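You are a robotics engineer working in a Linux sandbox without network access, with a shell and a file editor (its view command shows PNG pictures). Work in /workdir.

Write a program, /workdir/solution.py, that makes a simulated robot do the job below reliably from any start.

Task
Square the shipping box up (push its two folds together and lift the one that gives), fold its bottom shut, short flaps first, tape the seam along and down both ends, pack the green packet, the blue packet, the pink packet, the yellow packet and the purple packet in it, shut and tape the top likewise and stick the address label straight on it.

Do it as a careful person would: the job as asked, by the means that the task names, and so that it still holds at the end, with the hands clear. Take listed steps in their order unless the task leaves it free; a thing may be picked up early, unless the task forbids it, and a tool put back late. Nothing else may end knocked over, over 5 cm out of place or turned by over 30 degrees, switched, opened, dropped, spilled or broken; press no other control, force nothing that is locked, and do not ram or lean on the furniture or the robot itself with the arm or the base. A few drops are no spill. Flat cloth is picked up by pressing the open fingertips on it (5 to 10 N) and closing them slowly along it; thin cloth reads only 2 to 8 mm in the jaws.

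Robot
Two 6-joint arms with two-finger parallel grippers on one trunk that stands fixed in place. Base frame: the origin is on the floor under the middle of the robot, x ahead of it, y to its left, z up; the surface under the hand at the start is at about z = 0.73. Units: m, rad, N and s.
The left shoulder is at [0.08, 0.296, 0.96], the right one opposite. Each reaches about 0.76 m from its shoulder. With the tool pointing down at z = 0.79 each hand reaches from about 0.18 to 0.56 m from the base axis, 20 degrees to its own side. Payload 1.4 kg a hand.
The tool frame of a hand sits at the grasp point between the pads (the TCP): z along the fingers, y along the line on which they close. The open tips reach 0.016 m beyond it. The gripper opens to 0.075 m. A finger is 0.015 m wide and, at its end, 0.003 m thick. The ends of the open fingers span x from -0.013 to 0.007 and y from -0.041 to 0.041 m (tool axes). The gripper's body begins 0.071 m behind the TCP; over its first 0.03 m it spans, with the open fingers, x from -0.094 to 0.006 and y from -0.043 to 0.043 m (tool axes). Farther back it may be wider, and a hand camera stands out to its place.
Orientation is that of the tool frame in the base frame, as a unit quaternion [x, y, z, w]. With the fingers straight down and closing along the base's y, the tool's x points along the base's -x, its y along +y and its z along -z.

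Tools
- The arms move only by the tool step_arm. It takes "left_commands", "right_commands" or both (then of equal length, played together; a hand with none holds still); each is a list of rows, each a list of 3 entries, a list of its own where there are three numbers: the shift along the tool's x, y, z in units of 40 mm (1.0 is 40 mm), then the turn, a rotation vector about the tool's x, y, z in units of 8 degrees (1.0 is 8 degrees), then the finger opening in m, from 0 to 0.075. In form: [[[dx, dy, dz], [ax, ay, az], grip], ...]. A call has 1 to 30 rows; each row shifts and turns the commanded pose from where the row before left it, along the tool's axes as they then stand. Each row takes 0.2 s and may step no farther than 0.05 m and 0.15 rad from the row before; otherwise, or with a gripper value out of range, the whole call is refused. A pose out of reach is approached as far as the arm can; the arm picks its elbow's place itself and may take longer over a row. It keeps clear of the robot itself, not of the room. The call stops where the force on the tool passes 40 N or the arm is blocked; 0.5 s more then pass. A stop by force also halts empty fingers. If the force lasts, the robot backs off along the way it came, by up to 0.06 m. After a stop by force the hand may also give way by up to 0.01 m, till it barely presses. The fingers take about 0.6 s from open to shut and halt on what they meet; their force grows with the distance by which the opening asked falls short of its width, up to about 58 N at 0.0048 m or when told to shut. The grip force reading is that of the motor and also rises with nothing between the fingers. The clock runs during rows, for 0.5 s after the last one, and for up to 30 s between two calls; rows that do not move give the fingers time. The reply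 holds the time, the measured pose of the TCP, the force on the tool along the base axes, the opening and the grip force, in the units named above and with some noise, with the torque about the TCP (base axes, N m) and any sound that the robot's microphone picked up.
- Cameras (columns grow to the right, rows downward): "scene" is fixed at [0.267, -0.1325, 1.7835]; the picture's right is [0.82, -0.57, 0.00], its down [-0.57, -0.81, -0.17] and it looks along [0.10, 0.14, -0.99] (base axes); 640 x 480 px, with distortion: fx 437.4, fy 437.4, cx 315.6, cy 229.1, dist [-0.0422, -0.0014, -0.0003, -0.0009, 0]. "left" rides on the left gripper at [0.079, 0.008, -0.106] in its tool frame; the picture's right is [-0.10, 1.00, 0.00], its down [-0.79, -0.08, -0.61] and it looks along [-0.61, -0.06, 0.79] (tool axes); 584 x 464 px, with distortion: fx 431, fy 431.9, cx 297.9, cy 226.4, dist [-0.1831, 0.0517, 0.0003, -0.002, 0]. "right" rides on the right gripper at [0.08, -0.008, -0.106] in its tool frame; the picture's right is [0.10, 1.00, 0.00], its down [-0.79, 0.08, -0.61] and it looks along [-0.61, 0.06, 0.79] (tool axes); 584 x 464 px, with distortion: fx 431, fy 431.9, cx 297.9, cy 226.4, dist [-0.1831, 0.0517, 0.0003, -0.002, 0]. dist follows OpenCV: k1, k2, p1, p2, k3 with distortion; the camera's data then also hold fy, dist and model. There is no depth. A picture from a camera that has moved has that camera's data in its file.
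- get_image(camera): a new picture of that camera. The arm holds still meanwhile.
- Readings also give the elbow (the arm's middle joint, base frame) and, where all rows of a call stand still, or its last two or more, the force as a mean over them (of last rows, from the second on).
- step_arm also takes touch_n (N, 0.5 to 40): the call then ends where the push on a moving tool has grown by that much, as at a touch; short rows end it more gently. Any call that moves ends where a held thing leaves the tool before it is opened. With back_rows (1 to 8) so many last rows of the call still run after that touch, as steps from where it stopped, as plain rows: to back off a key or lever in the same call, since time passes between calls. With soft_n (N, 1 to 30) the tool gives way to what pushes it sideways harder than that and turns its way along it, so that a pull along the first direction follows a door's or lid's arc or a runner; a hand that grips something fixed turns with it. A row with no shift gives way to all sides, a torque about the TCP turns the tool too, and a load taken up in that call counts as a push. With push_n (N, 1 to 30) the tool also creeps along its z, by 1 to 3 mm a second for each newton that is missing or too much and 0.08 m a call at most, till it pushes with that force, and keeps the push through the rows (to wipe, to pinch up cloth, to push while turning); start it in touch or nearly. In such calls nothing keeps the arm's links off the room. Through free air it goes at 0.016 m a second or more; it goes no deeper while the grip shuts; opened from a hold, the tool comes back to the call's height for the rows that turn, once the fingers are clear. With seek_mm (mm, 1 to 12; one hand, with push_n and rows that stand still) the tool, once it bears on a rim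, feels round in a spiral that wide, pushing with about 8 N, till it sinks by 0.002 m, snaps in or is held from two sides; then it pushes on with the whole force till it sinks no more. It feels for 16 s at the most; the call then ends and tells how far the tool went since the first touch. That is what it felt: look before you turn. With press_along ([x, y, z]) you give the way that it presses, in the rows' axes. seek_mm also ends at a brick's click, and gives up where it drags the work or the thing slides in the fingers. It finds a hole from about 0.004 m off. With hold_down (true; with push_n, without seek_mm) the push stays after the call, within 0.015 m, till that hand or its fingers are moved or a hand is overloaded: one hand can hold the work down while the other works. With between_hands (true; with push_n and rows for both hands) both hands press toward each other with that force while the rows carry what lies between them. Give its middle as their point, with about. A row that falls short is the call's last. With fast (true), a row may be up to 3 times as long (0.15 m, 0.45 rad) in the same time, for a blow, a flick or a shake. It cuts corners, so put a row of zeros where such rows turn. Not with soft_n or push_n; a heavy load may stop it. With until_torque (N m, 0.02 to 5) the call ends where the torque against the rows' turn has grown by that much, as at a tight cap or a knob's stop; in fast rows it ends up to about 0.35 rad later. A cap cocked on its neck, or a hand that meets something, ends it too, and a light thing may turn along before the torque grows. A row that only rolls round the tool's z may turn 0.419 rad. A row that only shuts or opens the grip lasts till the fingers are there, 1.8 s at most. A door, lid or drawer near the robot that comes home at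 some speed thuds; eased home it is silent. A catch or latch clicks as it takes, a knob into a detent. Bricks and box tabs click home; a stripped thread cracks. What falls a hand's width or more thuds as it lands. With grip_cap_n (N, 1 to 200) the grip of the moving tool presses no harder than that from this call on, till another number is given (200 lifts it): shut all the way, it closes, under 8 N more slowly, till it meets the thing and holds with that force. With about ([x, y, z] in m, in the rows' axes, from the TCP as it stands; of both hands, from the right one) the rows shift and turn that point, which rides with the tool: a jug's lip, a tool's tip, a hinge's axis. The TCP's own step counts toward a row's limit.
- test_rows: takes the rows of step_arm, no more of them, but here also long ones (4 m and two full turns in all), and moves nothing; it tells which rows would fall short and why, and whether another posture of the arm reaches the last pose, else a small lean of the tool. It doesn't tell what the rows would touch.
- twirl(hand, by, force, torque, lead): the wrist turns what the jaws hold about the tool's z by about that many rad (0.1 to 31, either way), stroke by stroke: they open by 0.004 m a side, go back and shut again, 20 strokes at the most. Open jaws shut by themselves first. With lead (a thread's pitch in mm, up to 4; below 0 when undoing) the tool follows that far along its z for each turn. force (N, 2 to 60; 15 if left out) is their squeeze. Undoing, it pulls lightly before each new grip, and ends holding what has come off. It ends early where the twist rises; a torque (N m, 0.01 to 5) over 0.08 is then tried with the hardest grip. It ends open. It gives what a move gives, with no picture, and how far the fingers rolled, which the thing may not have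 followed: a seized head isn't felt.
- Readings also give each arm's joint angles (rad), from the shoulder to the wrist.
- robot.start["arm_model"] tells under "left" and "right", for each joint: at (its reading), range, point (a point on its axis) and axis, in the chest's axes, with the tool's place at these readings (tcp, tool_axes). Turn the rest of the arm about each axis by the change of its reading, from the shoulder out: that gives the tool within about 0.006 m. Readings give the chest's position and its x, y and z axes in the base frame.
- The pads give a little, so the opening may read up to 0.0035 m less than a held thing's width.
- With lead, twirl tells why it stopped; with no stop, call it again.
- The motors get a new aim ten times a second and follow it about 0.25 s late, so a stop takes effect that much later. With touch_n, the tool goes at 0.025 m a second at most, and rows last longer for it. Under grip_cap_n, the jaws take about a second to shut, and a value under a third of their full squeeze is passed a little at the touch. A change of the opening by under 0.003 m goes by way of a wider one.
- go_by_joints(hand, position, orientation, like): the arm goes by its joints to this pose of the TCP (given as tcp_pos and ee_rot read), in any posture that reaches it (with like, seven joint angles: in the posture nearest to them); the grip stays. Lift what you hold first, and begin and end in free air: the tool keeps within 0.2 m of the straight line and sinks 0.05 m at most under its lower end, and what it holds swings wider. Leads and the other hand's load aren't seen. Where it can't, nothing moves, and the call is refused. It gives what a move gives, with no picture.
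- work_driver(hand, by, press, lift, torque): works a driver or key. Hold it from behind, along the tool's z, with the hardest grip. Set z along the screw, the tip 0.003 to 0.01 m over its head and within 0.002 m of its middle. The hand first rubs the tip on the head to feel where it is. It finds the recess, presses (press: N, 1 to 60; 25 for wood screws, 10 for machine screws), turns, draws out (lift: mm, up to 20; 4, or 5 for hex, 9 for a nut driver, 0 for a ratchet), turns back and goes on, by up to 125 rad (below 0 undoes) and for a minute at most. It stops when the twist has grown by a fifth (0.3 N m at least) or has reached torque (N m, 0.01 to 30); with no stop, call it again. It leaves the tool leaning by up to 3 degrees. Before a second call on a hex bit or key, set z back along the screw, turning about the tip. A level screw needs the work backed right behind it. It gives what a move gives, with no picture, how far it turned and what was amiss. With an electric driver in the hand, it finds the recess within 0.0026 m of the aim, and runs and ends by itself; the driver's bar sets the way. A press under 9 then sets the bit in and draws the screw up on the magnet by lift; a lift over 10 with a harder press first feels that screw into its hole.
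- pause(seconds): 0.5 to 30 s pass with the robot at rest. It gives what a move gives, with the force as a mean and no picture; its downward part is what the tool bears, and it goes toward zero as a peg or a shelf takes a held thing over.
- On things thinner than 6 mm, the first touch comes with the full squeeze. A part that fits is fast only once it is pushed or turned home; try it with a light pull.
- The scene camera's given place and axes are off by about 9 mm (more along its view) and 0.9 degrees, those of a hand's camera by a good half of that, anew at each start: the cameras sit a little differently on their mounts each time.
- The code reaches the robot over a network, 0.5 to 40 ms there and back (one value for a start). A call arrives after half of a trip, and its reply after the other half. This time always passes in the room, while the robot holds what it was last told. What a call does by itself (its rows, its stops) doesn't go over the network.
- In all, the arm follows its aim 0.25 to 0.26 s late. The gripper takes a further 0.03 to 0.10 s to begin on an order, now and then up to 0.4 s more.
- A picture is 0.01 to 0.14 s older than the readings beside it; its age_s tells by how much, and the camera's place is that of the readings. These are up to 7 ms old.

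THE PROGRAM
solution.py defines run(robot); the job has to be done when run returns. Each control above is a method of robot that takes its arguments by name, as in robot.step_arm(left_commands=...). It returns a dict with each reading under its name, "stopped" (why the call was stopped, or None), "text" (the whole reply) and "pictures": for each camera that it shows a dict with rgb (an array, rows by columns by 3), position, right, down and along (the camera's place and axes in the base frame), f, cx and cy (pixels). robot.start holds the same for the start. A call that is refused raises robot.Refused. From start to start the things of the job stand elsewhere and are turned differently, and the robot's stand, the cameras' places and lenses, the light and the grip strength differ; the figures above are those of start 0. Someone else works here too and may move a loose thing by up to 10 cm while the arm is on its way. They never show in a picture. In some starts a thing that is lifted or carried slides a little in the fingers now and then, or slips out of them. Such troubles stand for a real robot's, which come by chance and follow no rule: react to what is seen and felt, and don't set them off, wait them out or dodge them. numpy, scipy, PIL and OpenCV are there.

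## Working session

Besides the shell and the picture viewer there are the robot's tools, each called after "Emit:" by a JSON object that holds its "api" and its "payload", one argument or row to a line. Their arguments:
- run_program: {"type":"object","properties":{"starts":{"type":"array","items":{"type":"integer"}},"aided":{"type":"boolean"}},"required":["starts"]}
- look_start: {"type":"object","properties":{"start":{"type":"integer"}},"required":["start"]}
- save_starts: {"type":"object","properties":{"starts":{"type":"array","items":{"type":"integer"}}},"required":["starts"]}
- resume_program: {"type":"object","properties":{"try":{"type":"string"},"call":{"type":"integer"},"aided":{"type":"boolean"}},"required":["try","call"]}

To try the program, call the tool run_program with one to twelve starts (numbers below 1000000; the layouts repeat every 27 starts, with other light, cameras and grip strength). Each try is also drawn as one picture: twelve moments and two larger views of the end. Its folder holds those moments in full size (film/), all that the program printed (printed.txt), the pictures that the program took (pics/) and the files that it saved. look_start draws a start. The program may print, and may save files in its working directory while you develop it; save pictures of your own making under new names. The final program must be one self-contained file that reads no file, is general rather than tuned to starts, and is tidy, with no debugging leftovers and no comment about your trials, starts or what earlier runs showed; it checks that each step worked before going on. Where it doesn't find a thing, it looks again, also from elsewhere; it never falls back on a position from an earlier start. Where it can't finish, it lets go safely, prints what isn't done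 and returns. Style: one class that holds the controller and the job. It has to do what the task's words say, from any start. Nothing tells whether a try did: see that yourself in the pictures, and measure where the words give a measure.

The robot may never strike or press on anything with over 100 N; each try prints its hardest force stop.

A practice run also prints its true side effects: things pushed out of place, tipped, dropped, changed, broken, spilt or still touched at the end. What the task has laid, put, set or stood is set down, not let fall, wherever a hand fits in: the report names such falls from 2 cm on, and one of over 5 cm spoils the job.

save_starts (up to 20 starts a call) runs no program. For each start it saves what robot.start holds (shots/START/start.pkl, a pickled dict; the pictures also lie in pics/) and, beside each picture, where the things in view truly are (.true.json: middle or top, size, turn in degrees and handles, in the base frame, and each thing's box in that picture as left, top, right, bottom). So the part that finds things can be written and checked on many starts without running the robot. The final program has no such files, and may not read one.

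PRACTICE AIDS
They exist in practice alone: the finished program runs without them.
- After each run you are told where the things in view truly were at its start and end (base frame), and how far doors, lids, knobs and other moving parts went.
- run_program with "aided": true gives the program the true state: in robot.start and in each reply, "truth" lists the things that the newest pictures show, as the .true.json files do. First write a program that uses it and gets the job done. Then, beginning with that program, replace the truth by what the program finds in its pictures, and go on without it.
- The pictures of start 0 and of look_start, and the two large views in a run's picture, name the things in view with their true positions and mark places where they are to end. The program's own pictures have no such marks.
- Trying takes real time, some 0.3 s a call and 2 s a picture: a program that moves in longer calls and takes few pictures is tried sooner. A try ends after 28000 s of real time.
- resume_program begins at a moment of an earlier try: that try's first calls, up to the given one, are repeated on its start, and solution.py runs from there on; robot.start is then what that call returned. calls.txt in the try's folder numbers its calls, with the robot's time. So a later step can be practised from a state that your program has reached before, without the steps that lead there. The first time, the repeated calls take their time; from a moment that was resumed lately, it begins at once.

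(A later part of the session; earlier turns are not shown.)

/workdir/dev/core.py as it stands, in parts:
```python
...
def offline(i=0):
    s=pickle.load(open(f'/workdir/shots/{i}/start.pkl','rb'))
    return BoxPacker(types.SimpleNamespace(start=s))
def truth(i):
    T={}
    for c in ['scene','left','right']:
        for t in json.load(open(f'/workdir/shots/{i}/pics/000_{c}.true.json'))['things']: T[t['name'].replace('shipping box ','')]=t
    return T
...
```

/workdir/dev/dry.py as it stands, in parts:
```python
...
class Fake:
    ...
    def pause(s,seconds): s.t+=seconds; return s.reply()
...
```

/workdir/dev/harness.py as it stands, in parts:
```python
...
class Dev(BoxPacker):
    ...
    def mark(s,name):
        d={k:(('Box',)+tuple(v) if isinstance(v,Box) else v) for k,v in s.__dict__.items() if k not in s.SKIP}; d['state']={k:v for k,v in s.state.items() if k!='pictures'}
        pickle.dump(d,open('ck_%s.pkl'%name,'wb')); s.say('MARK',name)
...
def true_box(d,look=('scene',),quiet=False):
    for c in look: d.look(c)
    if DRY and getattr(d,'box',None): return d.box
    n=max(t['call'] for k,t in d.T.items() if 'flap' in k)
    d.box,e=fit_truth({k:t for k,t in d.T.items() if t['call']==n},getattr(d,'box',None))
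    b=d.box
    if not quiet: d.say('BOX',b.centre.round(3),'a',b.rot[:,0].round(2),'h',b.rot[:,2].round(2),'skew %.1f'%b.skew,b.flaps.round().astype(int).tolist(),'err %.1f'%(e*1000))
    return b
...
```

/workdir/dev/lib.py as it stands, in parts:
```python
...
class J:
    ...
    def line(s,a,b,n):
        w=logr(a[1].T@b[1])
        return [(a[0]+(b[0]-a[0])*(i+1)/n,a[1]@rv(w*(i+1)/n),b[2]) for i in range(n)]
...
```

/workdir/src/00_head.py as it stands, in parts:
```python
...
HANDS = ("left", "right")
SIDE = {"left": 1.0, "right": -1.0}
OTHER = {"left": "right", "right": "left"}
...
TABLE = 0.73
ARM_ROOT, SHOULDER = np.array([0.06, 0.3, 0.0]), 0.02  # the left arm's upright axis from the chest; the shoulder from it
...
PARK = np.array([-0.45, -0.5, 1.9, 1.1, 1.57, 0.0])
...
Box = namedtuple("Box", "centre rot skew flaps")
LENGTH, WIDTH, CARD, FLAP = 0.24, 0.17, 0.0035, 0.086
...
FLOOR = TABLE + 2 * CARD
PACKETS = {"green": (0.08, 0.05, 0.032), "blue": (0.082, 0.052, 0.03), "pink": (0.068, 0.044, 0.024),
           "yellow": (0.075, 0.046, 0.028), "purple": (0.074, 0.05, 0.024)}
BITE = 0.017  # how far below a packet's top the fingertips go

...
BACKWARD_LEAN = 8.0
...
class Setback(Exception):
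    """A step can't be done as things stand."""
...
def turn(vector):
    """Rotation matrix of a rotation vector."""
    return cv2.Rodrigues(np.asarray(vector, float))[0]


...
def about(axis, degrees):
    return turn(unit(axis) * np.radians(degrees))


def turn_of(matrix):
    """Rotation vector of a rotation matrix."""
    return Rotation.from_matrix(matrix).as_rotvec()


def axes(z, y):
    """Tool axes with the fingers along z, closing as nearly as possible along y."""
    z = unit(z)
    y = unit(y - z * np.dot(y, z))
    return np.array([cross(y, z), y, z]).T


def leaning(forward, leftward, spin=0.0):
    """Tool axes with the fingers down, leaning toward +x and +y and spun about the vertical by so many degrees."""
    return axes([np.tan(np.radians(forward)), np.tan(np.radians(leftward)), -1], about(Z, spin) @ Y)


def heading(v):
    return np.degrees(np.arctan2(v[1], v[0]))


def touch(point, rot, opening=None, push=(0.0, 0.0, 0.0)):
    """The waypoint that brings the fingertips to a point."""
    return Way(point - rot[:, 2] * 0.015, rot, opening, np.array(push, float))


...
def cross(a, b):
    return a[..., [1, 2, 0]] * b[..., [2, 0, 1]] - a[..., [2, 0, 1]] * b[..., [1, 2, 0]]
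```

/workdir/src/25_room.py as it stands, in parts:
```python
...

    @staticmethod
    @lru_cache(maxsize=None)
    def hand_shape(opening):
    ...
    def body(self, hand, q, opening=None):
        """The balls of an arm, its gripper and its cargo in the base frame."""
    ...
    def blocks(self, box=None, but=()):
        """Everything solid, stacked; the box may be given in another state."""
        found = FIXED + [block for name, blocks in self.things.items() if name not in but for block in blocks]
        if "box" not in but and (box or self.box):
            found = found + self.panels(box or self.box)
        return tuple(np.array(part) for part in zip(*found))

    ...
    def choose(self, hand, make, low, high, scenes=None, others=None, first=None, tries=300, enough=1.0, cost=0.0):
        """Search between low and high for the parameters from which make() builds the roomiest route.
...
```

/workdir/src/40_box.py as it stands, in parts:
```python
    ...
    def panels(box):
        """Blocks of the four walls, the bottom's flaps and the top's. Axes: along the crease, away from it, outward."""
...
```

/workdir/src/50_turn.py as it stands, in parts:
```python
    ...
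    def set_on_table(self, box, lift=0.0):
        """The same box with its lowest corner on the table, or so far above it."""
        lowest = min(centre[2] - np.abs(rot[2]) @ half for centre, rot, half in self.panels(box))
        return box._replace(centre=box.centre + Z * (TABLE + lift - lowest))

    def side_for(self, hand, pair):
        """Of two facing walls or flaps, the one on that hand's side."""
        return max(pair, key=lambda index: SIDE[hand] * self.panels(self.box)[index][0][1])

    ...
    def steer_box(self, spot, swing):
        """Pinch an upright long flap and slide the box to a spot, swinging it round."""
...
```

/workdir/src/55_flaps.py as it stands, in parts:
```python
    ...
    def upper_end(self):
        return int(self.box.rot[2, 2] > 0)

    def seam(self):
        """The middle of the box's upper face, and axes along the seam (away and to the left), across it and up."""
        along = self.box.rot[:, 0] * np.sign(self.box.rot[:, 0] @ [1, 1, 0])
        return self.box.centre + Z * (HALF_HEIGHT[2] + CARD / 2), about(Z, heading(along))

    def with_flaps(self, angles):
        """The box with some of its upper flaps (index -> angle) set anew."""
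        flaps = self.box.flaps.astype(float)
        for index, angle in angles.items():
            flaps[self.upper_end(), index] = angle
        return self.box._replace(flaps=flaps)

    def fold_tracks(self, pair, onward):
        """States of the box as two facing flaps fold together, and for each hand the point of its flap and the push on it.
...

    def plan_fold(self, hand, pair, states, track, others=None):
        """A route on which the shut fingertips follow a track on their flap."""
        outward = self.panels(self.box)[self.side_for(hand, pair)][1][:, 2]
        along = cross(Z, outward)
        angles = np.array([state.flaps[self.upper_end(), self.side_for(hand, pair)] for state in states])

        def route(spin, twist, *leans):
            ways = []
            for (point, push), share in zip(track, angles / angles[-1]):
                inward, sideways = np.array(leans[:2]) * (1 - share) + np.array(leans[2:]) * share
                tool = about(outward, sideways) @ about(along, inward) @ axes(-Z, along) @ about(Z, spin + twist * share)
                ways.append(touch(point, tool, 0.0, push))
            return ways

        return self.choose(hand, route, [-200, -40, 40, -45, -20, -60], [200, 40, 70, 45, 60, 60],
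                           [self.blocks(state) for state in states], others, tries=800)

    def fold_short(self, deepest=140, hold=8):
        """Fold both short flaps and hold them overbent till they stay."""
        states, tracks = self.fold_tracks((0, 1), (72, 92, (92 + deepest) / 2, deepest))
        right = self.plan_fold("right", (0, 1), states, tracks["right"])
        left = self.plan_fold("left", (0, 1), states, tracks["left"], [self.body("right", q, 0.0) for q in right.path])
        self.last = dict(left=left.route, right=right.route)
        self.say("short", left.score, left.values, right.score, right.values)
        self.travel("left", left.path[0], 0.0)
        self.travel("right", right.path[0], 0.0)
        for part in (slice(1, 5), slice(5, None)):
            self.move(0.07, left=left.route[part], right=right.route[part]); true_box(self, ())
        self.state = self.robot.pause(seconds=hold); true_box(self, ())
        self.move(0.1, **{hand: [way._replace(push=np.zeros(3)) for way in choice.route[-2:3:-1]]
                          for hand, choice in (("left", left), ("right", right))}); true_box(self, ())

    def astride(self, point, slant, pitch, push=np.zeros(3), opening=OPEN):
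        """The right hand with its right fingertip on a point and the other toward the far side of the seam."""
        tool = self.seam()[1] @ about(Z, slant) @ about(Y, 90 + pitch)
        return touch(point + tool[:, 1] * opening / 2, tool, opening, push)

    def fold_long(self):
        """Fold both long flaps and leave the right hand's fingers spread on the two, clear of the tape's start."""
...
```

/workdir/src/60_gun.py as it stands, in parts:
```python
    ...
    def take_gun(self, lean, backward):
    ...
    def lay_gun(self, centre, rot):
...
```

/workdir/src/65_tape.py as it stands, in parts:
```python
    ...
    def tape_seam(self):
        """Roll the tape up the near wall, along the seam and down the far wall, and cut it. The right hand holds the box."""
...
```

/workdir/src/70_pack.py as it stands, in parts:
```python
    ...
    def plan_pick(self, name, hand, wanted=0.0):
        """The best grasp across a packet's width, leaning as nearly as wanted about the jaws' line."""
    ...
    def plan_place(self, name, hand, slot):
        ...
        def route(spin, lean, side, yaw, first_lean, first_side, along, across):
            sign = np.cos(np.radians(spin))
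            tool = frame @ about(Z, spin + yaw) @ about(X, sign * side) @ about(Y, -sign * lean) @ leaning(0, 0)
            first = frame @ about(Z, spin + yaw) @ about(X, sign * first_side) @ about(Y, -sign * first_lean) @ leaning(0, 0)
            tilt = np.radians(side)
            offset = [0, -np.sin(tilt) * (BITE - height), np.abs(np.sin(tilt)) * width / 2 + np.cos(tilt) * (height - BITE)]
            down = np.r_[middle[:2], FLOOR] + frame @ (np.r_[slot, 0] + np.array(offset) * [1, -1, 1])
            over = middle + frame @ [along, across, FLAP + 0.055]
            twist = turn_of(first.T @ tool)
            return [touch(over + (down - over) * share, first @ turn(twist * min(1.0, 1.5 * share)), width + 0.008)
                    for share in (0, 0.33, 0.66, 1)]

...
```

```bash
cd /workdir; python3 - <<'EOF'
p='/workdir/src/70_pack.py'; s=open(p).read()
old=s[s.index("            tilt = np.radians(side)"):s.index("            over = middle")]
new='''            low = np.array([0, -np.sign(side) * width / 2, 0])
            down = np.r_[middle[:2], FLOOR] + frame @ (np.r_[slot, 0] + low + about(X, side) @ (Z * (height - BITE) - low))
'''
s=s.replace(old,new); open(p,'w').write(s)
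EOF
cat > dev/t_pick.py <<'EOF'
exec(open('/workdir/dev/core.py').read())
NAMES=('green','blue','pink','yellow','purple')
def upright(b,x,y,phi): return b.set_on_table(Box(np.array([x,y,0]),about(Z,phi),90,np.array([[90.]*4,[0.]*4])))
def world(i):
    b=offline(0); T=truth(i); b.box=None
    for n in NAMES:
        t=T[n+' packet']; b.things[n]=[(np.array(t['centre']),about(Z,t['yaw']),np.array(t['size'])/2)]
    l=T['address label']; R=about(Z,l['yaw']+90); b.things['feeder']=[(np.array(l['centre'])+R@[0.026,0,-0.0375],R,np.array([0.06,0.06,0.0375]))]
    x=max(T[n+' packet']['centre'][0] for n in NAMES)+0.045; R=about(Y,36)
    b.things['card']=[(np.array([x,0.1,TABLE])+R@[0.003,0,0.165],R,np.array([0.003,0.25,0.165]))]
    return b,T
if __name__=='__main__':
  dx,y,phi=eval(sys.argv[1])
  for i in range(27):
    b,T=world(i); o='%2d '%i
    if phi is not None: b.box=upright(b,max(0.31,T['shipping box']['centre'][0]+dx),max(y,T['address label']['centre'][1]+0.21),phi)
    for n in NAMES:
        c,R,h=b.things[n][0]
        ch,hand=max(((b.plan_pick(n,hand),hand) for hand in HANDS if SIDE[hand]*c[1]>-0.1),key=lambda p:p[0].score)
        o+=' %s%5.1f L%3.0f o%3.0f|'%(hand[0],ch.score,*ch.values[:2]); del b.things[n]
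    print(o,flush=True)
EOF
time (python3 dev/t_pick.py "0,0,None" > /tmp/a.txt & python3 dev/t_pick.py "-0.07,0.06,55" > /tmp/b.txt; wait); paste /tmp/a.txt /tmp/b.txt
```

```text
 0  l  0.9 L  0 o-14| l  0.8 L 28 o  3| l  0.8 L 31 o -0| r  0.6 L 50 o  3| r  1.0 L  3 o -0|	 0  l  0.9 L  0 o-14| l  0.8 L 30 o  3| l  0.8 L 31 o -0| r  0.6 L 50 o  3| r  0.8 L  8 o-12|
 1  l  1.0 L  8 o -0| l  0.9 L 18 o  1| l  0.8 L 38 o  1| r  0.9 L 11 o  0| r  0.8 L-12 o  7|	 1  l  1.0 L  8 o -0| l  0.8 L 18 o-17| l  0.8 L 38 o  1| r  0.9 L 11 o  0| r  0.8 L-12 o  7|
 2  l  0.7 L-28 o -8| l  0.8 L 42 o  0| r -1.8 L 52 o  4| r -2.2 L 50 o -2| r  1.0 L  0 o  0|	 2  l  0.7 L-28 o -8| l -0.1 L 38 o-18| r -1.8 L 52 o  4| r -2.2 L 50 o -2| r  0.6 L 17 o 18|
 3  l  0.9 L  0 o -1| l  0.9 L -0 o 10| l  0.8 L 38 o  0| r -0.0 L 28 o  9| r  1.0 L  2 o  1|	 3  l  0.9 L  0 o -1| l  0.9 L -0 o 10| l  0.8 L 40 o -1| r -0.0 L 28 o  9| r  0.8 L 34 o  0|
 4  l  0.8 L 29 o -6| l  0.7 L-28 o -9| r -0.2 L 22 o-18| r -0.2 L 48 o-17| r  0.9 L 15 o  1|	 4  l  0.8 L 29 o -6| l  0.6 L 43 o-14| r -0.2 L 22 o-18| r -0.2 L 48 o-17| r  0.9 L 15 o  1|
 5  l  1.0 L  0 o  0| l  1.0 L  0 o  0| l  0.9 L 10 o -0| l  0.9 L 27 o  1| l  1.0 L  2 o  2|	 5  l  1.0 L  0 o  0| l  1.0 L  0 o  0| l  0.7 L-18 o 18| l  0.9 L 27 o  1| l  0.4 L -1 o -8|
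 6  l  1.0 L -1 o -0| l  0.8 L 28 o -2| l  0.7 L-34 o  7| r  0.6 L 46 o  4| r  1.0 L -2 o  0|	 6  l  1.0 L -1 o -0| l  0.8 L 28 o -2| l  0.7 L-34 o  7| r  0.6 L 46 o  4| r  0.9 L  7 o -0|
 7  l  1.0 L  0 o  0| l  1.0 L  0 o  0| r  0.9 L  0 o  0| r  0.9 L 12 o  1| r -0.6 L-21 o-15|	 7  l  1.0 L  0 o  0| l  0.2 L-23 o 18| r  0.9 L -1 o -0| r  0.9 L 12 o -0| r -0.6 L-21 o-15|
 8  l  0.9 L -3 o  0| l  0.9 L -0 o  4| l  0.7 L 47 o  6| r  0.8 L 34 o 10| r  0.9 L-17 o -2|	 8  l  0.9 L -3 o  0| l  0.9 L -0 o  4| l  0.5 L 46 o  6| r  0.8 L 34 o 10| r  0.9 L-17 o -2|
 9  l  0.9 L -3 o  0| l  0.9 L -0 o  4| l  0.7 L 42 o  5| r -2.5 L-23 o 18| r  0.8 L 24 o -2|	 9  l  0.9 L -3 o  0| l  0.9 L -0 o  4| l  0.7 L 42 o  7| r -2.5 L-23 o 18| r  0.8 L 24 o -2|
10  l  0.8 L 46 o  3| l  0.7 L-18 o  9| r -2.4 L 52 o-18| r  0.6 L 42 o-17| r  0.9 L 15 o -1|	10  l  0.8 L 46 o  3| l  0.7 L-18 o  9| r -2.4 L 52 o-18| r  0.6 L 42 o-17| r  0.9 L 15 o -1|
11  l  0.9 L -3 o  0| l  0.9 L 20 o -1| r -0.0 L 52 o-18| r  1.0 L -3 o  1| r  1.0 L  0 o  0|	11  l  0.9 L -3 o  0| l  0.8 L 19 o-13| r -0.0 L 52 o-18| r  1.0 L -3 o  1| r  1.0 L  0 o  0|
12  l  0.8 L -8 o 17| l  0.7 L-23 o 12| l  0.3 L 50 o 15| r  0.7 L 47 o  6| r  1.0 L  0 o  0|	12  l  0.8 L -8 o 17| l  0.7 L-23 o 12| l  0.3 L 50 o 15| r  0.7 L 47 o  6| r  0.8 L 30 o  0|
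13  l  0.9 L -2 o -0| l  0.9 L -0 o  0| l  0.9 L 28 o  1| l  0.8 L 38 o  6| r  0.9 L  0 o 13|	13  l  0.9 L -2 o -0| l  0.9 L -0 o  0| l  0.8 L 28 o -0| l  0.8 L 40 o  4| r  0.9 L 16 o  1|
14  l  0.9 L -0 o  2| l  0.9 L -1 o -8| r -0.2 L 50 o -2| r -0.2 L 52 o  7| r  1.0 L  0 o -0|	14  l  0.9 L -0 o  2| l  0.9 L -1 o -8| r -0.2 L 50 o -2| r -0.2 L 52 o  7| r  1.0 L  3 o -2|
15  l  0.9 L 24 o  0| l  0.8 L 33 o  1| l  0.8 L 34 o  2| r -0.4 L 25 o 14| r  1.0 L  0 o  0|	15  l  0.9 L 24 o  0| l  0.8 L 34 o  6| l  0.8 L 33 o  1| r -0.4 L 25 o 14| r  0.7 L-34 o 13|
16  l  0.9 L  0 o -1| l  0.9 L -0 o 10| l  0.8 L 37 o -1| r  0.4 L 41 o 17| r  1.0 L  0 o  0|	16  l  0.9 L  0 o -1| l  0.9 L -0 o 10| l  0.8 L 37 o -1| r  0.4 L 41 o 17| r  0.7 L 27 o 17|
17  l  0.8 L 33 o -2| l -1.8 L-34 o-18| l  0.7 L 46 o 16| r -0.4 L 42 o-18| r  0.9 L  3 o-12|	17  l  0.8 L 33 o -2| l -1.8 L-34 o-18| l  0.7 L 46 o 16| r -0.4 L 42 o-18| r  0.9 L  3 o-12|
18  l  0.9 L  0 o -1| l  0.8 L 46 o  0| l  0.7 L 37 o  0| r  0.2 L 34 o -7| r  1.0 L  0 o  0|	18  l  0.9 L  0 o -1| l  0.7 L 42 o-11| l  0.7 L 37 o  0| r  0.2 L 34 o -7| r  0.8 L 28 o  3|
19  l -2.7 L-34 o 18| l  0.8 L 40 o  4| l  0.8 L 34 o -0| r -0.7 L 46 o  9| r  0.9 L 16 o -9|	19  l -2.7 L-34 o 18| l  0.7 L 40 o  9| l  0.7 L 32 o -5| r -0.7 L 46 o  9| r  0.9 L 16 o -9|
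20  l  0.6 L 43 o  7| l  0.8 L 38 o  2| l  0.6 L 47 o 16| r -2.3 L 50 o-14| r  1.0 L  0 o  0|	20  l  0.6 L 43 o  7| l  0.8 L 38 o  2| l  0.6 L 47 o 16| r -2.3 L 50 o-14| r  0.7 L 43 o  3|
21  l  0.9 L 11 o  1| l  0.9 L  9 o  3| l  0.9 L -9 o  0| r  1.0 L  0 o  0| r  0.2 L -3 o -9|	21  l  0.9 L 11 o  1| l  0.9 L  9 o-11| l  0.9 L -9 o  0| r  1.0 L  0 o  0| r  0.2 L 15 o-10|
22  l  0.7 L-27 o 13| l -3.1 L-34 o 18| l  0.7 L 43 o  6| r  0.6 L 49 o 17| r  0.9 L 15 o  1|	22  l  0.7 L-27 o 13| l -3.1 L-34 o 18| l  0.8 L 40 o -2| r  0.6 L 49 o 17| r  0.9 L 14 o -0|
23  l  1.0 L  0 o  0| l  0.9 L  0 o  2| l  0.8 L-14 o -7| r  0.9 L 21 o -5| r  0.9 L-15 o  7|	23  l  1.0 L  0 o  0| l  0.9 L  0 o  2| l  0.8 L-14 o -7| r  0.9 L 21 o -5| r -0.4 L -5 o-18|
24  l  0.7 L-25 o 14| l  0.8 L 32 o  3| r -2.1 L 52 o  7| l  0.7 L 48 o 10| l  1.0 L  0 o  0|	24  l  0.7 L-25 o 14| l  0.8 L 34 o 11| r -2.1 L 52 o  7| l  0.7 L 48 o 10| l  1.0 L  0 o  0|
25  l  0.9 L -1 o -2| l  0.8 L-15 o  6| l  0.8 L 35 o -0| r  0.7 L 34 o 17| r  0.9 L -3 o 10|	25  l  0.9 L -1 o -2| l  0.8 L-15 o  6| l  0.8 L 35 o -0| r  0.7 L 34 o 17| r  0.9 L -3 o 10|
26  l  0.9 L -3 o  0| l  0.9 L 25 o  0| l  0.8 L 33 o  0| r  0.2 L 46 o -8| r  0.9 L 16 o -1|	26  l  0.9 L -3 o  0| l  0.8 L 22 o  2| l  0.8 L 33 o  0| r  0.2 L 46 o -8| r  0.9 L 16 o -1|
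real	0m19.981s
user	0m33.478s
sys	0m0.147s
```

```bash
cd /workdir; cat > src/70_pack.py <<'EOF'

    # ---------------------------------------------------------------- packing

    def plan_pick(self, name, hand, pose, wanted=0.0, tries=100):
        """The best grasp across a packet's width, leaning as nearly as wanted about the jaws' line."""
        (centre, rot), (_, width, height) = pose, PACKETS[name]

        def route(spin, lean, off, side):
            tool = rot @ about(Z, spin + off) @ leaning(lean, side)
            point = centre + Z * (height / 2 - BITE) + tool[:, 2] * [0.008, 0.008, 0]
            return [touch(point + Z * up, tool, width + 0.022) for up in (0.045, 0.0)]

        scenes = [self.blocks(but=[name])] * 2
        return max((self.choose(hand, partial(route, spin), [-35, -18, -12], [52, 18, 12], scenes, first=[wanted, 0, 0],
                                tries=tries, cost=np.array([0.003, 0.005, 0.01])) for spin in (0, 180)),
                   key=lambda choice: choice.score)

    def plan_place(self, name, hand, slot):
        """A way down into the box that ends with the packet's lowest edge on the floor, at a slot along and across the seam."""
        (middle, frame), (_, width, height) = self.seam(), PACKETS[name]

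        def route(spin, lean, side, yaw, first_lean, first_side, along, across):
            tool, first = (frame @ about(Z, yaw) @ about(X, s) @ about(Y, -a) @ leaning(0, 0, spin)
                           for a, s in ((lean, side), (first_lean, first_side)))
            edge = -Y * np.sign(side) * width / 2
            point = np.r_[slot, 0] + edge + about(X, side) @ (Z * (height - BITE) - edge) + X * 0.008 * np.sin(np.radians(lean))
            down, over = np.r_[middle[:2], FLOOR] + frame @ point, middle + frame @ [along, across, FLAP + 0.055]
            twist = turn_of(first.T @ tool)
            return [touch(over + (down - over) * share, first @ turn(twist * min(1.0, 1.5 * share)), width + 0.008)
                    for share in (0, 0.25, 0.5, 0.78, 1)]

        lean, side = slot[0] / 0.0021, slot[1] / 0.0022
        return max((self.choose(hand, partial(route, spin), [lean - 15, side - 10, -8, -45, -40, -0.06, -0.04],
                                [lean + 15, side + 10, 8, 45, 40, 0.06, 0.04], [self.blocks(but=PACKETS)] * 5,
                                first=[lean, side, 0, lean, side, 0, 0], tries=200) for spin in (0, 180)),
                   key=lambda choice: choice.score)

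    def drag(self, name, places):
        """Press on a packet and draw it to where one of the hands that have a way into the box can grasp it."""
        (centre, rot, half), scene = self.things[name][0], self.blocks(but=[name])
        outline = np.array([(u, v, 0.5) for u in (-1, -0.5, 0, 0.5, 1) for v in (-1, 0, 1)]) * half @ rot.T + centre

        def free(shift):
            gaps = [self.gaps(outline + shift * share, scene).min() for share in np.linspace(0, 1, 7)]
            return min(gaps) > min(0.012, gaps[0] - 0.001) and self.on_table(centre + shift, 0.05)

        def route(shift, u, v, *angles):
            point = centre + rot @ [u, v, half[2]]
            first, last = (about(Z, yaw) @ about(Y, 180 - lean) @ about(Z, angles[0]) for yaw, lean in (angles[1:3], angles[3:]))
            twist = turn_of(first.T @ last)
            return [touch(point + shift * share + Z * up, first @ turn(twist * share), 0.0, -Z * push)
                    for share, up, push in ((0, 0.025, 0), (0, 0.003, 0), (0, 0.001, 3.5), (0.5, 0.001, 3.5), (1, 0.001, 3.5), (1, 0.025, 0))]

        shifts = [about(Z, yaw) @ X * length for length in (0.04, 0.08, 0.12, 0.17) for yaw in range(0, 360, 20)]
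        shifts = [shift for shift in shifts if shift[0] < 0.05 and free(shift)]
        worth = [max(self.plan_pick(name, hand, (centre + shift, rot), tries=24).score for hand in places) - np.linalg.norm(shift)
                 for shift in shifts]
        plans = []
        for k in np.argsort(worth)[::-1][:12]:
            for hand in HANDS:
                ahead = heading(centre - ARM_ROOT * [1, SIDE[hand], 1])
                plan = self.choose(hand, partial(route, shifts[k]), [-0.6 * half[0], -0.4 * half[1], -180] + [ahead - 60, 0] * 2,
                                   [0.6 * half[0], 0.4 * half[1], 180] + [ahead + 60, 65] * 2, tries=250, enough=0.9)
                plans.append((min(plan.score, 0.6), worth[k], hand, plan, shifts[k]))
            if max(plan[0] for plan in plans) >= 0.6:
                break
        score, _, hand, plan, shift = max(plans, key=lambda plan: plan[:2], default=(0,) * 5)
        self.say("drag", name, hand, score, _, shift, plan and plan.values)
        if score < 0.25:
            raise Setback("the %s packet is out of reach" % name)
        self.travel(hand, plan.path[0], 0.0)
        self.move(0.025, **{hand: plan.route[1:3]})
        self.move(0.06, **{hand: plan.route[3:5] + [plan.route[4]._replace(push=np.zeros(3)), plan.route[5]]})
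        self.things[name] = [(centre + shift, rot, half)]

    def carry(self, name, hand, pick, place):
        """Grasp a packet and set it down in the box. The loosened jaws let it turn flat as it meets the floor."""
        centre, rot, half = self.things[name][0]
        self.travel(hand, pick.path[0], pick.route[0].opening)
        self.move(0.06, **{hand: pick.route[1]})
        self.fingers(6, dict(grip_cap_n=22), **{hand: 0.0})
        tcp, tool = self.pose(hand)
        corners = np.array([(u, v, w) for u in (-1, 0, 1) for v in (-1, 1) for w in (-1, 1)]) * half @ rot.T + centre
        self.cargo[hand] = np.c_[(corners - tcp) @ tool, np.zeros((len(corners), 2))]
        del self.things[name]
        self.move(0.08, **{hand: pick.route[0]._replace(opening=0.0)})
        self.travel(hand, place.path[0]); self.note(name)
        way_in = [way._replace(opening=0.0) for way in place.route]
        self.move(0.12, **{hand: way_in[1:-1]}); self.note(name)
        self.move(0.035, 1, dict(grip_cap_n=4), **{hand: [way_in[-1], way_in[-1]._replace(push=-3 * Z)]}); self.note(name)
        self.cargo[hand] = np.zeros((0, 5))
        self.move(0.1, 3, **{hand: place.route[-1]}); self.note(name)
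        self.move(0.12, 0, dict(grip_cap_n=200), **{hand: place.route[-2::-1]}); self.note(name)

    def pack(self, name):
        places = {hand: self.plan_place(name, hand, np.array(SLOTS[name])) for hand in HANDS}
        places = {hand: place for hand, place in places.items() if place.score > 0.5}
        for _ in range(5):
            pose = self.find_packet(name)
            picks = {hand: self.plan_pick(name, hand, pose, abs(place.values[0])) for hand, place in places.items()}
            hand = max(picks, key=lambda hand: picks[hand].score)
            self.say("pack", name, hand, picks[hand].score, picks[hand].values, places[hand].score, places[hand].values)
            if picks[hand].score > 0.5:
                self.travel(OTHER[hand], PARK)
                return self.carry(name, hand, picks[hand], places[hand])
            self.drag(name, places)
        raise Setback("the %s packet can't be grasped" % name)
EOF
python3 - <<'EOF'
p='/workdir/src/00_head.py'; s=open(p).read()
s=s.replace("BITE = 0.017","""# The short flaps stay shut only if they are bent far down inside, so the tall packets lie across the middle of the box.
SLOTS = {"green": (-0.01, 0.058), "blue": (-0.01, -0.057), "pink": (0.08, 0.028), "yellow": (-0.01, 0.001), "purple": (0.077, -0.028)}
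BITE = 0.017""")
open(p,'w').write(s)
p='/workdir/src/25_room.py'; s=open(p).read()
s=s.replace("    @staticmethod\n    def gaps(","""    def on_table(self, point, margin):
        return point[0] > self.edges[0] + margin and point[1] > self.edges[1] + margin

    @staticmethod
    def gaps(""")
open(p,'w').write(s)
EOF
cat > dev/t_pack.py <<'EOF'
import time
exec(open('/workdir/dev/t_pick.py').read().split("if __name__")[0])
class P(BoxPacker):
    def say(s,*a): s.log.append(a)
    def note(s,n): pass
    def travel(s,*a,**k): pass
    def move(s,*a,**k): pass
    def fingers(s,*a,**k): pass
    def find_packet(s,n): return s.things[n][0][:2]
    def carry(s,n,*a): del s.things[n]
for i in eval(sys.argv[1]):
    b,T=world(i); b.__class__=P; b.log=[]; t=time.time()
    xc=T['shipping box']['centre'][0]; ly=T['address label']['centre'][1]; b.edges=(xc-0.165,ly-0.09)
    x=max(0.31,xc-0.07)
    for y in np.arange(0.05,0.2,0.01):
        b.box=upright(b,x,y,55); pts=np.array([b.box.centre*[1,1,0]+b.box.rot@[u,v,0.745] for u in np.linspace(-.12,.12,9) for v in np.linspace(-.085,.085,7)])
        B=tuple(a[2:] for a in b.blocks(but=['box','card']))
        if b.gaps(pts,B).min()>0.04 and b.gaps(pts,tuple(np.array(p) for p in zip(*b.things['purple']))).min()>0.07: break
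    o='%2d %.2f %.2f '%(i,x,y)
    for n in NAMES:
        b.log=[]
        try: b.pack(n)
        except (Setback,ValueError) as e: o+=' FAIL'; b.things.pop(n)
        o+=''.join(' D%s%.1f'%(l[2][0],l[3]) for l in b.log if l[0]=='drag' and l[2])
        l=[l for l in b.log if l[0]=='pack']
        if l: l=l[-1]; o+=' %s%.1f L%3.0f|'%(l[2][0],l[3],l[4][0])
    print(o,'%.0fs'%(time.time()-t),flush=True)
EOF
time (python3 dev/t_pack.py "range(0,27,2)" > /tmp/a.txt & python3 dev/t_pack.py "range(1,27,2)" > /tmp/b.txt; wait); sort -n /tmp/a.txt /tmp/b.txt
```

```text
 0 0.35 0.12  l0.9 L 29| l0.9 L 28| l1.0 L 42| Dl0.6 l0.9 L  4| r0.9 L 24| 6s
 1 0.31 0.05  l1.0 L  9| l0.9 L 18| l1.0 L 44| r1.0 L 17| r0.7 L-17| 4s
 2 0.42 0.13  l0.7 L-24| l0.5 L 48| FAIL Dr0.6 Dr0.6 Dr0.6 Dr0.6 Dr0.6 r-1.5 L 48| Dl0.6 l0.7 L 44| l1.0 L 42| 9s
 3 0.34 0.11  l0.9 L  4| l0.9 L  7| l1.0 L 43| Dl0.6 Dl0.6 l0.8 L 45| l0.9 L 28| 6s
 4 0.37 0.05  l0.9 L 30| l0.8 L 49| Dr0.6 Dr0.6 l0.9 L 41| Dl0.6 l0.9 L-17| l1.0 L 42| 9s
 5 0.31 0.20  l1.0 L  4| l1.0 L  7| l1.0 L 42| l0.9 L 27| l1.0 L 38| 4s
 6 0.31 0.08  l1.0 L  6| l0.9 L 28| l0.8 L 47| r0.6 L 40| r0.9 L  1| 4s
 7 0.31 0.15  l1.0 L  7| l1.0 L -1| l1.0 L 44| l0.8 L 35| Dl0.6 l1.0 L 40| 6s
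 8 0.34 0.05  l0.9 L  4| l0.9 L  7| l0.6 L 48| r0.9 L 35| r1.0 L 42| 4s
 9 0.34 0.06  l0.9 L  5| l0.9 L  6| l1.0 L 42| Dr0.6 r1.0 L -2| r0.9 L 42| 6s
10 0.38 0.05  l0.9 L 44| l0.8 L-28| FAIL Dr0.2 r-2.8 L 52| Dl0.6 r1.0 L 18| r1.0 L 44| 14s
11 0.34 0.05  l0.9 L  4| l0.9 L 20| Dl0.6 l1.0 L 43| r1.0 L -0| r1.0 L 42| 7s
12 0.40 0.10  l0.8 L-10| l0.7 L-22| Dr0.6 r0.7 L-35| Dr0.6 l0.7 L 44| r1.0 L 39| 8s
13 0.34 0.12  l0.9 L  2| l0.9 L  5| l1.0 L 42| l0.9 L 41| r1.0 L 40| 4s
14 0.31 0.06  l0.9 L  1| l0.9 L 21| Dl0.6 l1.0 L 44| Dr0.6 l0.9 L  0| r1.0 L 41| 7s
15 0.35 0.14  l0.9 L 23| l0.9 L 34| l1.0 L 41| Dl0.6 l1.0 L  1| r1.0 L 41| 5s
16 0.34 0.11  l0.9 L  4| l0.9 L  7| l1.0 L 43| Dr0.6 l0.9 L -6| l1.0 L 40| 5s
17 0.40 0.08  l0.9 L 33| Dl0.6 l0.9 L  4| l0.7 L 46| Dr0.6 l0.8 L 45| l0.8 L 41| 7s
18 0.34 0.10  l0.9 L  4| l0.9 L 43| l1.0 L 46| Dr0.6 r0.9 L 29| r1.0 L 40| 5s
19 0.34 0.10  Dl0.6 l1.0 L  4| l0.9 L 40| l0.8 L 37| Dl0.6 l0.9 L 44| r1.0 L 41| 7s
20 0.40 0.14  l0.8 L 50| l0.9 L 35| l0.8 L 43| Dl0.6 l0.9 L -1| r1.0 L 39| 5s
21 0.31 0.18  l1.0 L 11| l0.9 L  8| l1.0 L 42| l0.8 L 28| FAIL Dl0.6 l-0.2 L 15| 4s
22 0.34 0.05  l0.7 L-29| Dl0.6 l1.0 L 11| l1.0 L 44| r0.7 L 50| l1.0 L 40| 6s
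23 0.31 0.15  l1.0 L  7| l0.9 L  2| r0.9 L 41| l0.8 L 30| l1.0 L 42| 4s
24 0.35 0.16  l0.8 L-19| l0.9 L 31| Dl0.6 l0.9 L 43| l0.8 L 50| r1.0 L 40| 5s
25 0.31 0.06  l0.9 L  4| l0.8 L-29| l1.0 L 44| r0.8 L 34| r1.0 L 45| 3s
26 0.34 0.07  l0.9 L  5| l0.9 L 22| l1.0 L 44| Dl0.6 r1.0 L 12| l1.0 L 41| 7s
real	1m33.008s
user	2m39.070s
sys	0m0.144s
```

```bash
cd /workdir; python3 - <<'EOF'
p='/workdir/src/70_pack.py'; s=open(p).read()
s=s.replace("first=[lean, side, 0, lean, side, 0, 0], tries=200) for spin in (0, 180)),","first=[lean, side, 0, lean, side, 0, 0], tries=200) for spin in (0, 0 if lean > 15 else 180)),")
s=s.replace("picks = {hand: self.plan_pick(name, hand, pose, abs(place.values[0]))","picks = {hand: self.plan_pick(name, hand, pose, max(0, place.values[0]))")
open(p,'w').write(s)
p='/workdir/src/55_flaps.py'; s=open(p).read()
s=s.replace("        self.last = dict(left=left.route, right=right.route)\n","")
open(p,'w').write(s)
EOF
cat >> dev/harness.py <<'EOF'
def _find_packet(d,n):
    t=d.T[n+' packet']
    if DRY and n in d.things: return d.things[n][0][:2]
    d.things[n]=[(np.array(t['centre']),about(Z,t['yaw']),np.array(PACKETS[n])/2)]; return d.things[n][0][:2]
def _note(d,n):
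    t=d.T[n+' packet']; b=true_box(d,(),True); m,F=d.seam()
    d.say('   ',n,((np.array(t['centre'])-np.r_[m[:2],FLOOR])@F*1000).round(0),'yaw %.0f tilt'%(t['yaw']-heading(F[:,0])),t.get('tilt'),'box',b.centre.round(3),'' if t['call']==d.calls else 'OLD')
Dev.find_packet=_find_packet; Dev.note=_note
EOF
cat > dev/e19.py <<'EOF'
def main(d):
    for n in PACKETS: d.things[n]=d.things.pop(n+' packet')
    R=about(Y,36); d.things['card']=[(np.array([0.71,0.1,TABLE])+R@[0.003,0,0.165],R,np.array([0.003,0.25,0.165]))]
    d.edges=(0.25,-0.29)
    true_box(d); d.steer_box(np.array([0.34,0.06]),55-heading(d.seam()[1][:,0])); d.travel('left',PARK); true_box(d)
    for n in PACKETS: d.pack(n); d.mark(n)
    d.travel('left',PARK); d.travel('right',PARK); true_box(d); d.mark('packed')
    for n in PACKETS: d.note(n)
    d.fold_short(142,10)
    if DRY: d.box=d.with_flaps({0:88,1:88})
    d.travel('right',PARK); true_box(d); assert d.box.flaps[1,:2].min()>80
    d.steer_box(np.array([0.39,0.06]),25-heading(d.seam()[1][:,0])); true_box(d); d.mark('yawed')
    d.fold_long(); true_box(d); d.mark('long2')
    if DRY: d.box=d.with_flaps({0:90,1:90,2:90,3:90})
    assert d.box.flaps[1,2:].min()>80
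    d.take_gun(BACKWARD_LEAN,True); d.tape_seam(); d.lay_gun(*d.gun_rest); d.travel('right',PARK); true_box(d); d.mark('taped2')
EOF
python3 dev/mk.py dev/e19.py runs/043_start9/ck_steered.pkl; python3 dev/dry.py 9 resume | tail -3; grep -v '|' /tmp/dry/log.txt | grep -v 'tilt\|MARK' | cut -c1-200 | head -30
```

```text
resume at call 136
Setback: the roller didn't get onto the box

dry: 211 s, 232 calls
#137 steer left 1.0 [0. 0.]
#145 pack green left 0.947672185553396 [ 0.3611 -0.3204 -4.9643] 1.0 [ -3.2742  26.2788   2.5582  -4.9525 -25.8168   0.0234  -0.0227]
#155 pack blue left 0.9153320105321865 [ 0.2607  1.1106 -7.8333] 1.0 [ -6.1259 -25.6516   2.5768  27.4995 -25.3792   0.0086  -0.0121]
#165 pack pink left 1.0 [41.9065  0.      0.    ] 1.0 [ 41.9065  11.7217  -2.1711  -8.7233 -11.354    0.0555   0.0343]
#175 pack yellow right 0.10670789298624256 [ 52.     -18.     -11.9834] 1.0 [-4.7055  4.5137  3.3117 24.6016  6.9213  0.0018 -0.0185]
#175 drag yellow right 0.6 0.7559936507957737 [-0.0919  0.0771  0.    ] [  0.0011   0.0042 -59.1317  42.3985  35.7536  26.2602  24.7535]
#178 pack yellow right 0.9040370586734635 [ 5.0823 -0.1213  8.011 ] 1.0 [-4.7055  4.5137  3.3117 24.6016  6.9213  0.0018 -0.0185]
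#188 pack purple right 0.7473699048911997 [ 44.8121  -6.7299 -11.1435] 1.0 [45.0458 -7.5473 -4.3422 22.0084 22.8615  0.0587  0.0354]
#201 short 0.17704425912588836 [ -5.1216  20.2549  42.8816 -19.5625 -17.0298 -16.5094] 1.0 [-200.       24.9596   45.1588  -17.4317  -10.3894   -5.4905]
#206 154.2  
#209 steer left 1.0 [0. 0.]
#216 long 1.0 [60.0527 25.8895 42.15    0.8135 36.1794 28.1916] 1.0 [ 0.0886 52.     45.4344 67.2841 12.5739]
#228 hold 0.9641285895824874 [ 0.0265 90.9354 31.3302]
#232 Traceback (most recent call last):
  File "solution.py", line 1277, in run
    try: main(d)
         ~~~~^^^
  File "solution.py", line 1383, in main
    d.take_gun(BACKWARD_LEAN,True); d.tape_seam(); d.lay_gun(*d.gun_rest); d.travel('right',PARK); true_box(d); d.mark('taped2')
                                    ~~~~~~~~~~~^^
  File "solution.py", line 1100, in tape_seam
    raise Setback("the roller didn't get onto the box")
Setback: the roller didn't get onto the box
```

```bash
cd /workdir; cat > dev/t_short.py <<'EOF'
exec(open('/workdir/dev/t_pick.py').read().split("if __name__")[0])
b=offline(0)
for x,y,phi in eval(sys.argv[1]):
    b.box=upright(b,x,y,phi); o='%.2f %.2f %3d '%(x,y,phi)
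    states,tracks=b.fold_tracks((0,1),(72,92,117,142))
    for first in HANDS:
      for k in range(2):
        A=b.plan_fold(first,(0,1),states,tracks[first]); B=b.plan_fold(OTHER[first],(0,1),states,tracks[OTHER[first]],[b.body(first,q,0.0) for q in A.path])
        o+='| %s %.2f %.2f'%(first[0],A.score,B.score)
    print(o,flush=True)
EOF
time (python3 dev/t_short.py "[(0.33,y,p) for y in (0.05,0.12,0.19) for p in (55,70,85)]" > /tmp/a.txt & python3 dev/t_short.py "[(0.41,y,p) for y in (0.05,0.12,0.19) for p in (55,70,85)]" > /tmp/b.txt; wait); cat /tmp/a.txt /tmp/b.txt
```

```text
0.33 0.05  55 | l 1.00 0.19| l 1.00 0.32| r 1.00 0.19| r 1.00 0.10
0.33 0.05  70 | l 1.00 0.63| l 1.00 1.00| r 1.00 0.56| r 1.00 0.11
0.33 0.05  85 | l 1.00 0.38| l 1.00 0.79| r 1.00 0.68| r 1.00 0.30
0.33 0.12  55 | l 1.00 0.74| l 1.00 0.25| r 1.00 0.40| r 1.00 0.37
0.33 0.12  70 | l 1.00 0.43| l 1.00 0.24| r 1.00 0.26| r 1.00 0.25
0.33 0.12  85 | l 1.00 0.13| l 1.00 0.25| r 1.00 0.12| r 1.00 0.39
0.33 0.19  55 | l 0.85 0.29| l 0.72 0.23| r 1.00 0.06| r 1.00 0.27
0.33 0.19  70 | l 1.00 0.27| l 1.00 0.32| r 1.00 0.43| r 1.00 0.29
0.33 0.19  85 | l 1.00 0.30| l 1.00 1.00| r 1.00 0.28| r 1.00 0.73
0.41 0.05  55 | l 1.00 0.24| l 1.00 0.78| r 1.00 0.85| r 1.00 0.09
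0.41 0.05  70 | l 1.00 0.57| l 1.00 0.54| r 1.00 0.38| r 1.00 0.26
0.41 0.05  85 | l 1.00 0.27| l 1.00 0.32| r 1.00 0.81| r 1.00 0.36
0.41 0.12  55 | l 1.00 0.29| l 1.00 0.30| r 1.00 0.82| r 1.00 0.28
0.41 0.12  70 | l 1.00 0.80| l 1.00 1.00| r 1.00 1.00| r 1.00 0.96
0.41 0.12  85 | l 1.00 0.89| l 1.00 0.49| r 1.00 0.90| r 1.00 0.91
0.41 0.19  55 | l 0.10 0.50| l -0.38 1.00| r 1.00 -0.11| r 1.00 0.00
0.41 0.19  70 | l 1.00 0.96| l 1.00 0.36| r 1.00 0.33| r 1.00 0.16
0.41 0.19  85 | l 1.00 1.00| l 1.00 0.42| r 1.00 1.00| r 1.00 1.00
real	1m2.682s
user	1m57.636s
sys	0m0.076s
```

```bash
cd /workdir; python3 - <<'EOF'
p='/workdir/src/55_flaps.py'; s=open(p).read()
old=s[s.index("    def plan_fold("):s.index("    def astride(")]
new='''    def plan_fold(self, hand, pair, states, track, others):
        """A route on which the shut fingertips follow a track on their flap."""
        outward = self.panels(self.box)[self.side_for(hand, pair)][1][:, 2]
        along = cross(Z, outward)
        angles = np.array([state.flaps[self.upper_end(), self.side_for(hand, pair)] for state in states])

        def route(spin, twist, *leans):
            inward, sideways = np.interp(angles, [0, 92, 145], leans[:3]), np.interp(angles, [0, 92, 145], leans[3:])
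            return [touch(point, about(outward, sideways[k]) @ about(along, inward[k]) @ axes(-Z, along)
                          @ about(Z, spin + twist * angles[k] / angles[-1]), 0.0, push) for k, (point, push) in enumerate(track)]

        scenes, plans = [self.blocks(state) for state in states], []
        for spin in (180, 0, -180, 90, -90):
            plans.append(self.choose(hand, route, [spin - 45, -40, 40, 10, -15, -45, -45, -30], [spin + 45, 40, 70, 60, 40, 45, 45, 30],
                                     scenes, others, first=[spin, 0, 50, 38, 12, 0, 0, 0], tries=250))
            if plans[-1].score > 0.85:
                break
        return max(plans, key=lambda plan: plan.score)

    def plan_short(self, deepest):
        """Routes for both hands; the first keeps to its own side of the box."""
        states, tracks = self.fold_tracks((0, 1), (72, 92, (92 + deepest) / 2, deepest))
        middle, frame = self.seam()
        fence = np.array([(*middle + frame @ [0.016, b, h], 0, 0) for b in np.arange(-0.08, 0.09, 0.02) for h in np.arange(0, 0.2, 0.02)])
        right = self.plan_fold("right", (0, 1), states, tracks["right"], [fence] * len(states))
        return dict(right=right, left=self.plan_fold("left", (0, 1), states, tracks["left"], [self.body("right", q, 0.0) for q in right.path]))

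    def fold_short(self, deepest=144, hold=10):
        """Fold both short flaps and hold them overbent till they stay."""
        plans = self.plan_short(deepest)
        self.say("short", *[(plan.score, plan.values) for plan in plans.values()])
        for hand, plan in plans.items():
            self.travel(hand, plan.path[0], 0.0)
        for part in (slice(1, 5), slice(5, None)):
            self.move(0.07, **{hand: plan.route[part] for hand, plan in plans.items()}); true_box(self, ())
        self.state = self.robot.pause(seconds=hold); true_box(self, ())
        self.move(0.1, **{hand: [way._replace(push=np.zeros(3)) for way in plan.route[-2:3:-1]] for hand, plan in plans.items()}); true_box(self, ())

'''
s=s.replace(old,new); open(p,'w').write(s)
EOF
cat > dev/t_short.py <<'EOF'
exec(open('/workdir/dev/t_pick.py').read().split("if __name__")[0])
b=offline(0); np.set_printoptions(precision=0)
for x,y,phi in eval(sys.argv[1]):
    b.box=upright(b,x,y,phi); o='%.2f %.2f %3d '%(x,y,phi)
    for k in range(2):
        P=b.plan_short(144); o+='| r %.2f %4.0f l %.2f %4.0f'%(P['right'].score,P['right'].values[0],P['left'].score,P['left'].values[0])
    print(o,P['right'].values,P['left'].values,flush=True)
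EOF
time (python3 dev/t_short.py "[(0.33,y,p) for y in (0.05,0.12,0.19) for p in (55,70,85)]" > /tmp/a.txt & python3 dev/t_short.py "[(0.41,y,p) for y in (0.05,0.12,0.19) for p in (55,70,85)]" > /tmp/b.txt; wait); cat /tmp/a.txt /tmp/b.txt
```

```text
0.33 0.05  55 | r 1.00  173 l 1.00  157| r 1.00  176 l 1.00  144 [176.  -7.  41.  47.  25.  -5.  -7.  -2.] [144.  21.  40.  53.  20. -42. -10.  -5.]
0.33 0.05  70 | r 1.00  173 l 1.00  168| r 1.00  186 l 1.00  157 [186.  -2.  48.  40.  23.  -7.  -8.  -3.] [157.  17.  50.  44.  18. -17.   3.   5.]
0.33 0.05  85 | r 1.00  204 l 1.00  187| r 1.00  181 l 1.00  184 [181.  -5.  47.  42.  22.  -7.  -0.   6.] [184.  -6.  46.  42.  23.   1.  -1.  -0.]
0.33 0.12  55 | r 1.00  158 l 1.00  138| r 1.00  165 l 1.00  135 [165.   5.  41.  41.  27.   1. -14. -11.] [135.  26.  40.  39.  13. -29. -15.  -5.]
0.33 0.12  70 | r 1.00  186 l 1.00  128| r 1.00  197 l 1.00  153 [197. -17.  40.  47.  24.   4.   8.  -2.] [153.  17.  42.  34.  19. -13.   4.  -4.]
0.33 0.12  85 | r 1.00  167 l 1.00  172| r 1.00  175 l 1.00  149 [175.  -2.  58.  43.  24. -18.   7. -12.] [149.  16.  47.  60.  12. -28.  -5. -10.]
0.33 0.19  55 | r 1.00  136 l 0.65  125| r 1.00  169 l 0.92  113 [169.  -6.  40.  47.  25. -23.   2. -14.] [113.  39.  40.  48.   8. -44. -19. -17.]
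0.33 0.19  70 | r 1.00  189 l 1.00  140| r 1.00  165 l 1.00  135 [165.  10.  45.  48.  28. -25.   8.  -7.] [135.  23.  43.  48.  10. -24. -20. -13.]
0.33 0.19  85 | r 1.00  186 l 1.00  144| r 1.00  176 l 1.00  141 [176.  11.  51.  48.  25. -14.   2.  -3.] [141.  40.  47.  46.  17. -16.   3.  -1.]
0.41 0.05  55 | r 1.00  180 l 1.00  154| r 1.00  155 l 1.00  150 [155.  14.  51.  56.  25.   0. -12. -11.] [150.   0.  43.  25.  15. -34. -14. -14.]
0.41 0.05  70 | r 1.00  173 l 1.00  153| r 1.00  140 l 1.00  174 [140.  40.  40.  46.  23. -45.   2.   6.] [174.   5.  42.  38.  19. -15.  -4.  -3.]
0.41 0.05  85 | r 1.00  175 l 1.00  156| r 1.00  173 l 1.00  169 [173.   5.  44.  42.  20.   5.  11.  -2.] [169.  15.  49.  45.  23. -19. -11.   0.]
0.41 0.12  55 | r 1.00  177 l 0.90  138| r 1.00  151 l 0.95  137 [151.  35.  47.  40.  25.  -4. -15.   9.] [137.  16.  40.  43.  18. -38. -14.  -8.]
0.41 0.12  70 | r 1.00  201 l 1.00  145| r 1.00  196 l 1.00  156 [196. -26.  63.  58.  27. -38.   7. -13.] [156.  29.  42.  27.  21. -28.  -8.   1.]
0.41 0.12  85 | r 1.00  178 l 1.00  143| r 1.00  185 l 1.00  176 [185.  -9.  46.  35.  26.  30.   9.   1.] [176.   8.  47.  34.  24.  -1.   1.   7.]
0.41 0.19  55 | r 1.00  161 l 0.04  -58| r 1.00  178 l -0.02  -58 [178.   0.  47.  37.  25.  -0.  14.  -4.] [-58.  16.  40.  32.  -5. -45. -30.  18.]
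0.41 0.19  70 | r 1.00  209 l 1.00  135| r 1.00  153 l 0.62 -225 [153.  29.  52.  34.  27. -26. -10.   1.] [-225.   -2.   44.   31.   13.  -41.  -25.  -23.]
0.41 0.19  85 | r 1.00  188 l 1.00  139| r 1.00  192 l 1.00  159 [192. -15.  40.  54.  26.   7.   3.  -9.] [159.  26.  45.  33.  15. -19. -10.  -6.]
real	0m17.627s
user	0m33.238s
sys	0m0.085s
```

```bash
cd /workdir; sed -i 's/for spin in (180, 0, -180, 90, -90):/for spin in (165, 90, 150, 0, -90):/' src/55_flaps.py; sed -i 's/55-heading/65-heading/; s/fold_short(142,10)/fold_short()/' dev/e19.py; python3 dev/mk.py dev/e19.py runs/043_start9/ck_steered.pkl; python3 dev/dry.py 9 resume | tail -3; grep -v '|' /tmp/dry/log.txt | grep -v 'tilt\|MARK' | cut -c1-200 | head -14
```

```text
resume at call 136
Setback: the roller didn't get onto the box

dry: 219 s, 232 calls
#137 steer left 1.0 [0. 0.]
#145 pack green left 0.9387048544556403 [-1.1804 -1.6759 -4.9374] 1.0 [-11.7411  24.8751  -4.5908 -25.1722 -13.7832  -0.0189   0.0325]
#155 pack blue left 0.905583663488809 [-7.8685  2.3922 -5.885 ] 1.0 [ -9.9499 -25.2566   4.8113  -6.2331 -10.5965   0.0063  -0.0029]
#165 pack pink left 1.0 [41.5981  0.      0.    ] 1.0 [ 41.5981  16.2483  -3.2309 -29.5719 -26.3077   0.0594   0.0206]
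#175 pack yellow right 0.10568445237693103 [ 52. -18. -12.] 1.0 [ -7.4552  -4.961   -3.0438  13.7692 -21.7354  -0.06     0.0096]
#175 drag yellow right 0.6 0.8086920549889361 [-0.1302  0.1093  0.    ] [  0.0106   0.0002  82.269  -16.2654  19.4691  74.2986  30.939 ]
#178 pack yellow right 0.9868992005075055 [-1.0818 -0.9904  0.4904] 1.0 [ -7.4552  -4.961   -3.0438  13.7692 -21.7354  -0.06     0.0096]
#188 pack purple right 0.8133615579364978 [ 41.709  -17.146   -9.8781] 1.0 [ 42.4181 -12.2479  -0.8805  29.498   -6.4391   0.057   -0.0352]
#201 short (np.float64(1.0), array([174.6912,   2.9228,  44.7183,  38.7887,  25.3118,  15.1374,  -6.5944,   7.0745])) (np.float64(1.0), array([156.3607,  12.5728,  48.6063,  46.632 ,  17.6562, -11.528
#206 158.2  
#209 steer left 1.0 [0. 0.]
#216 long 1.0 [120.      -4.7585  49.8002  44.2212   0.344   29.8515  45.     -20.8712] 1.0 [ 0.09   51.6013 44.6356 65.7519 20.4167]
#228 hold 0.963279869222574 [ 0.0252 84.6369 32.4179]
#232 Traceback (most recent call last):
```

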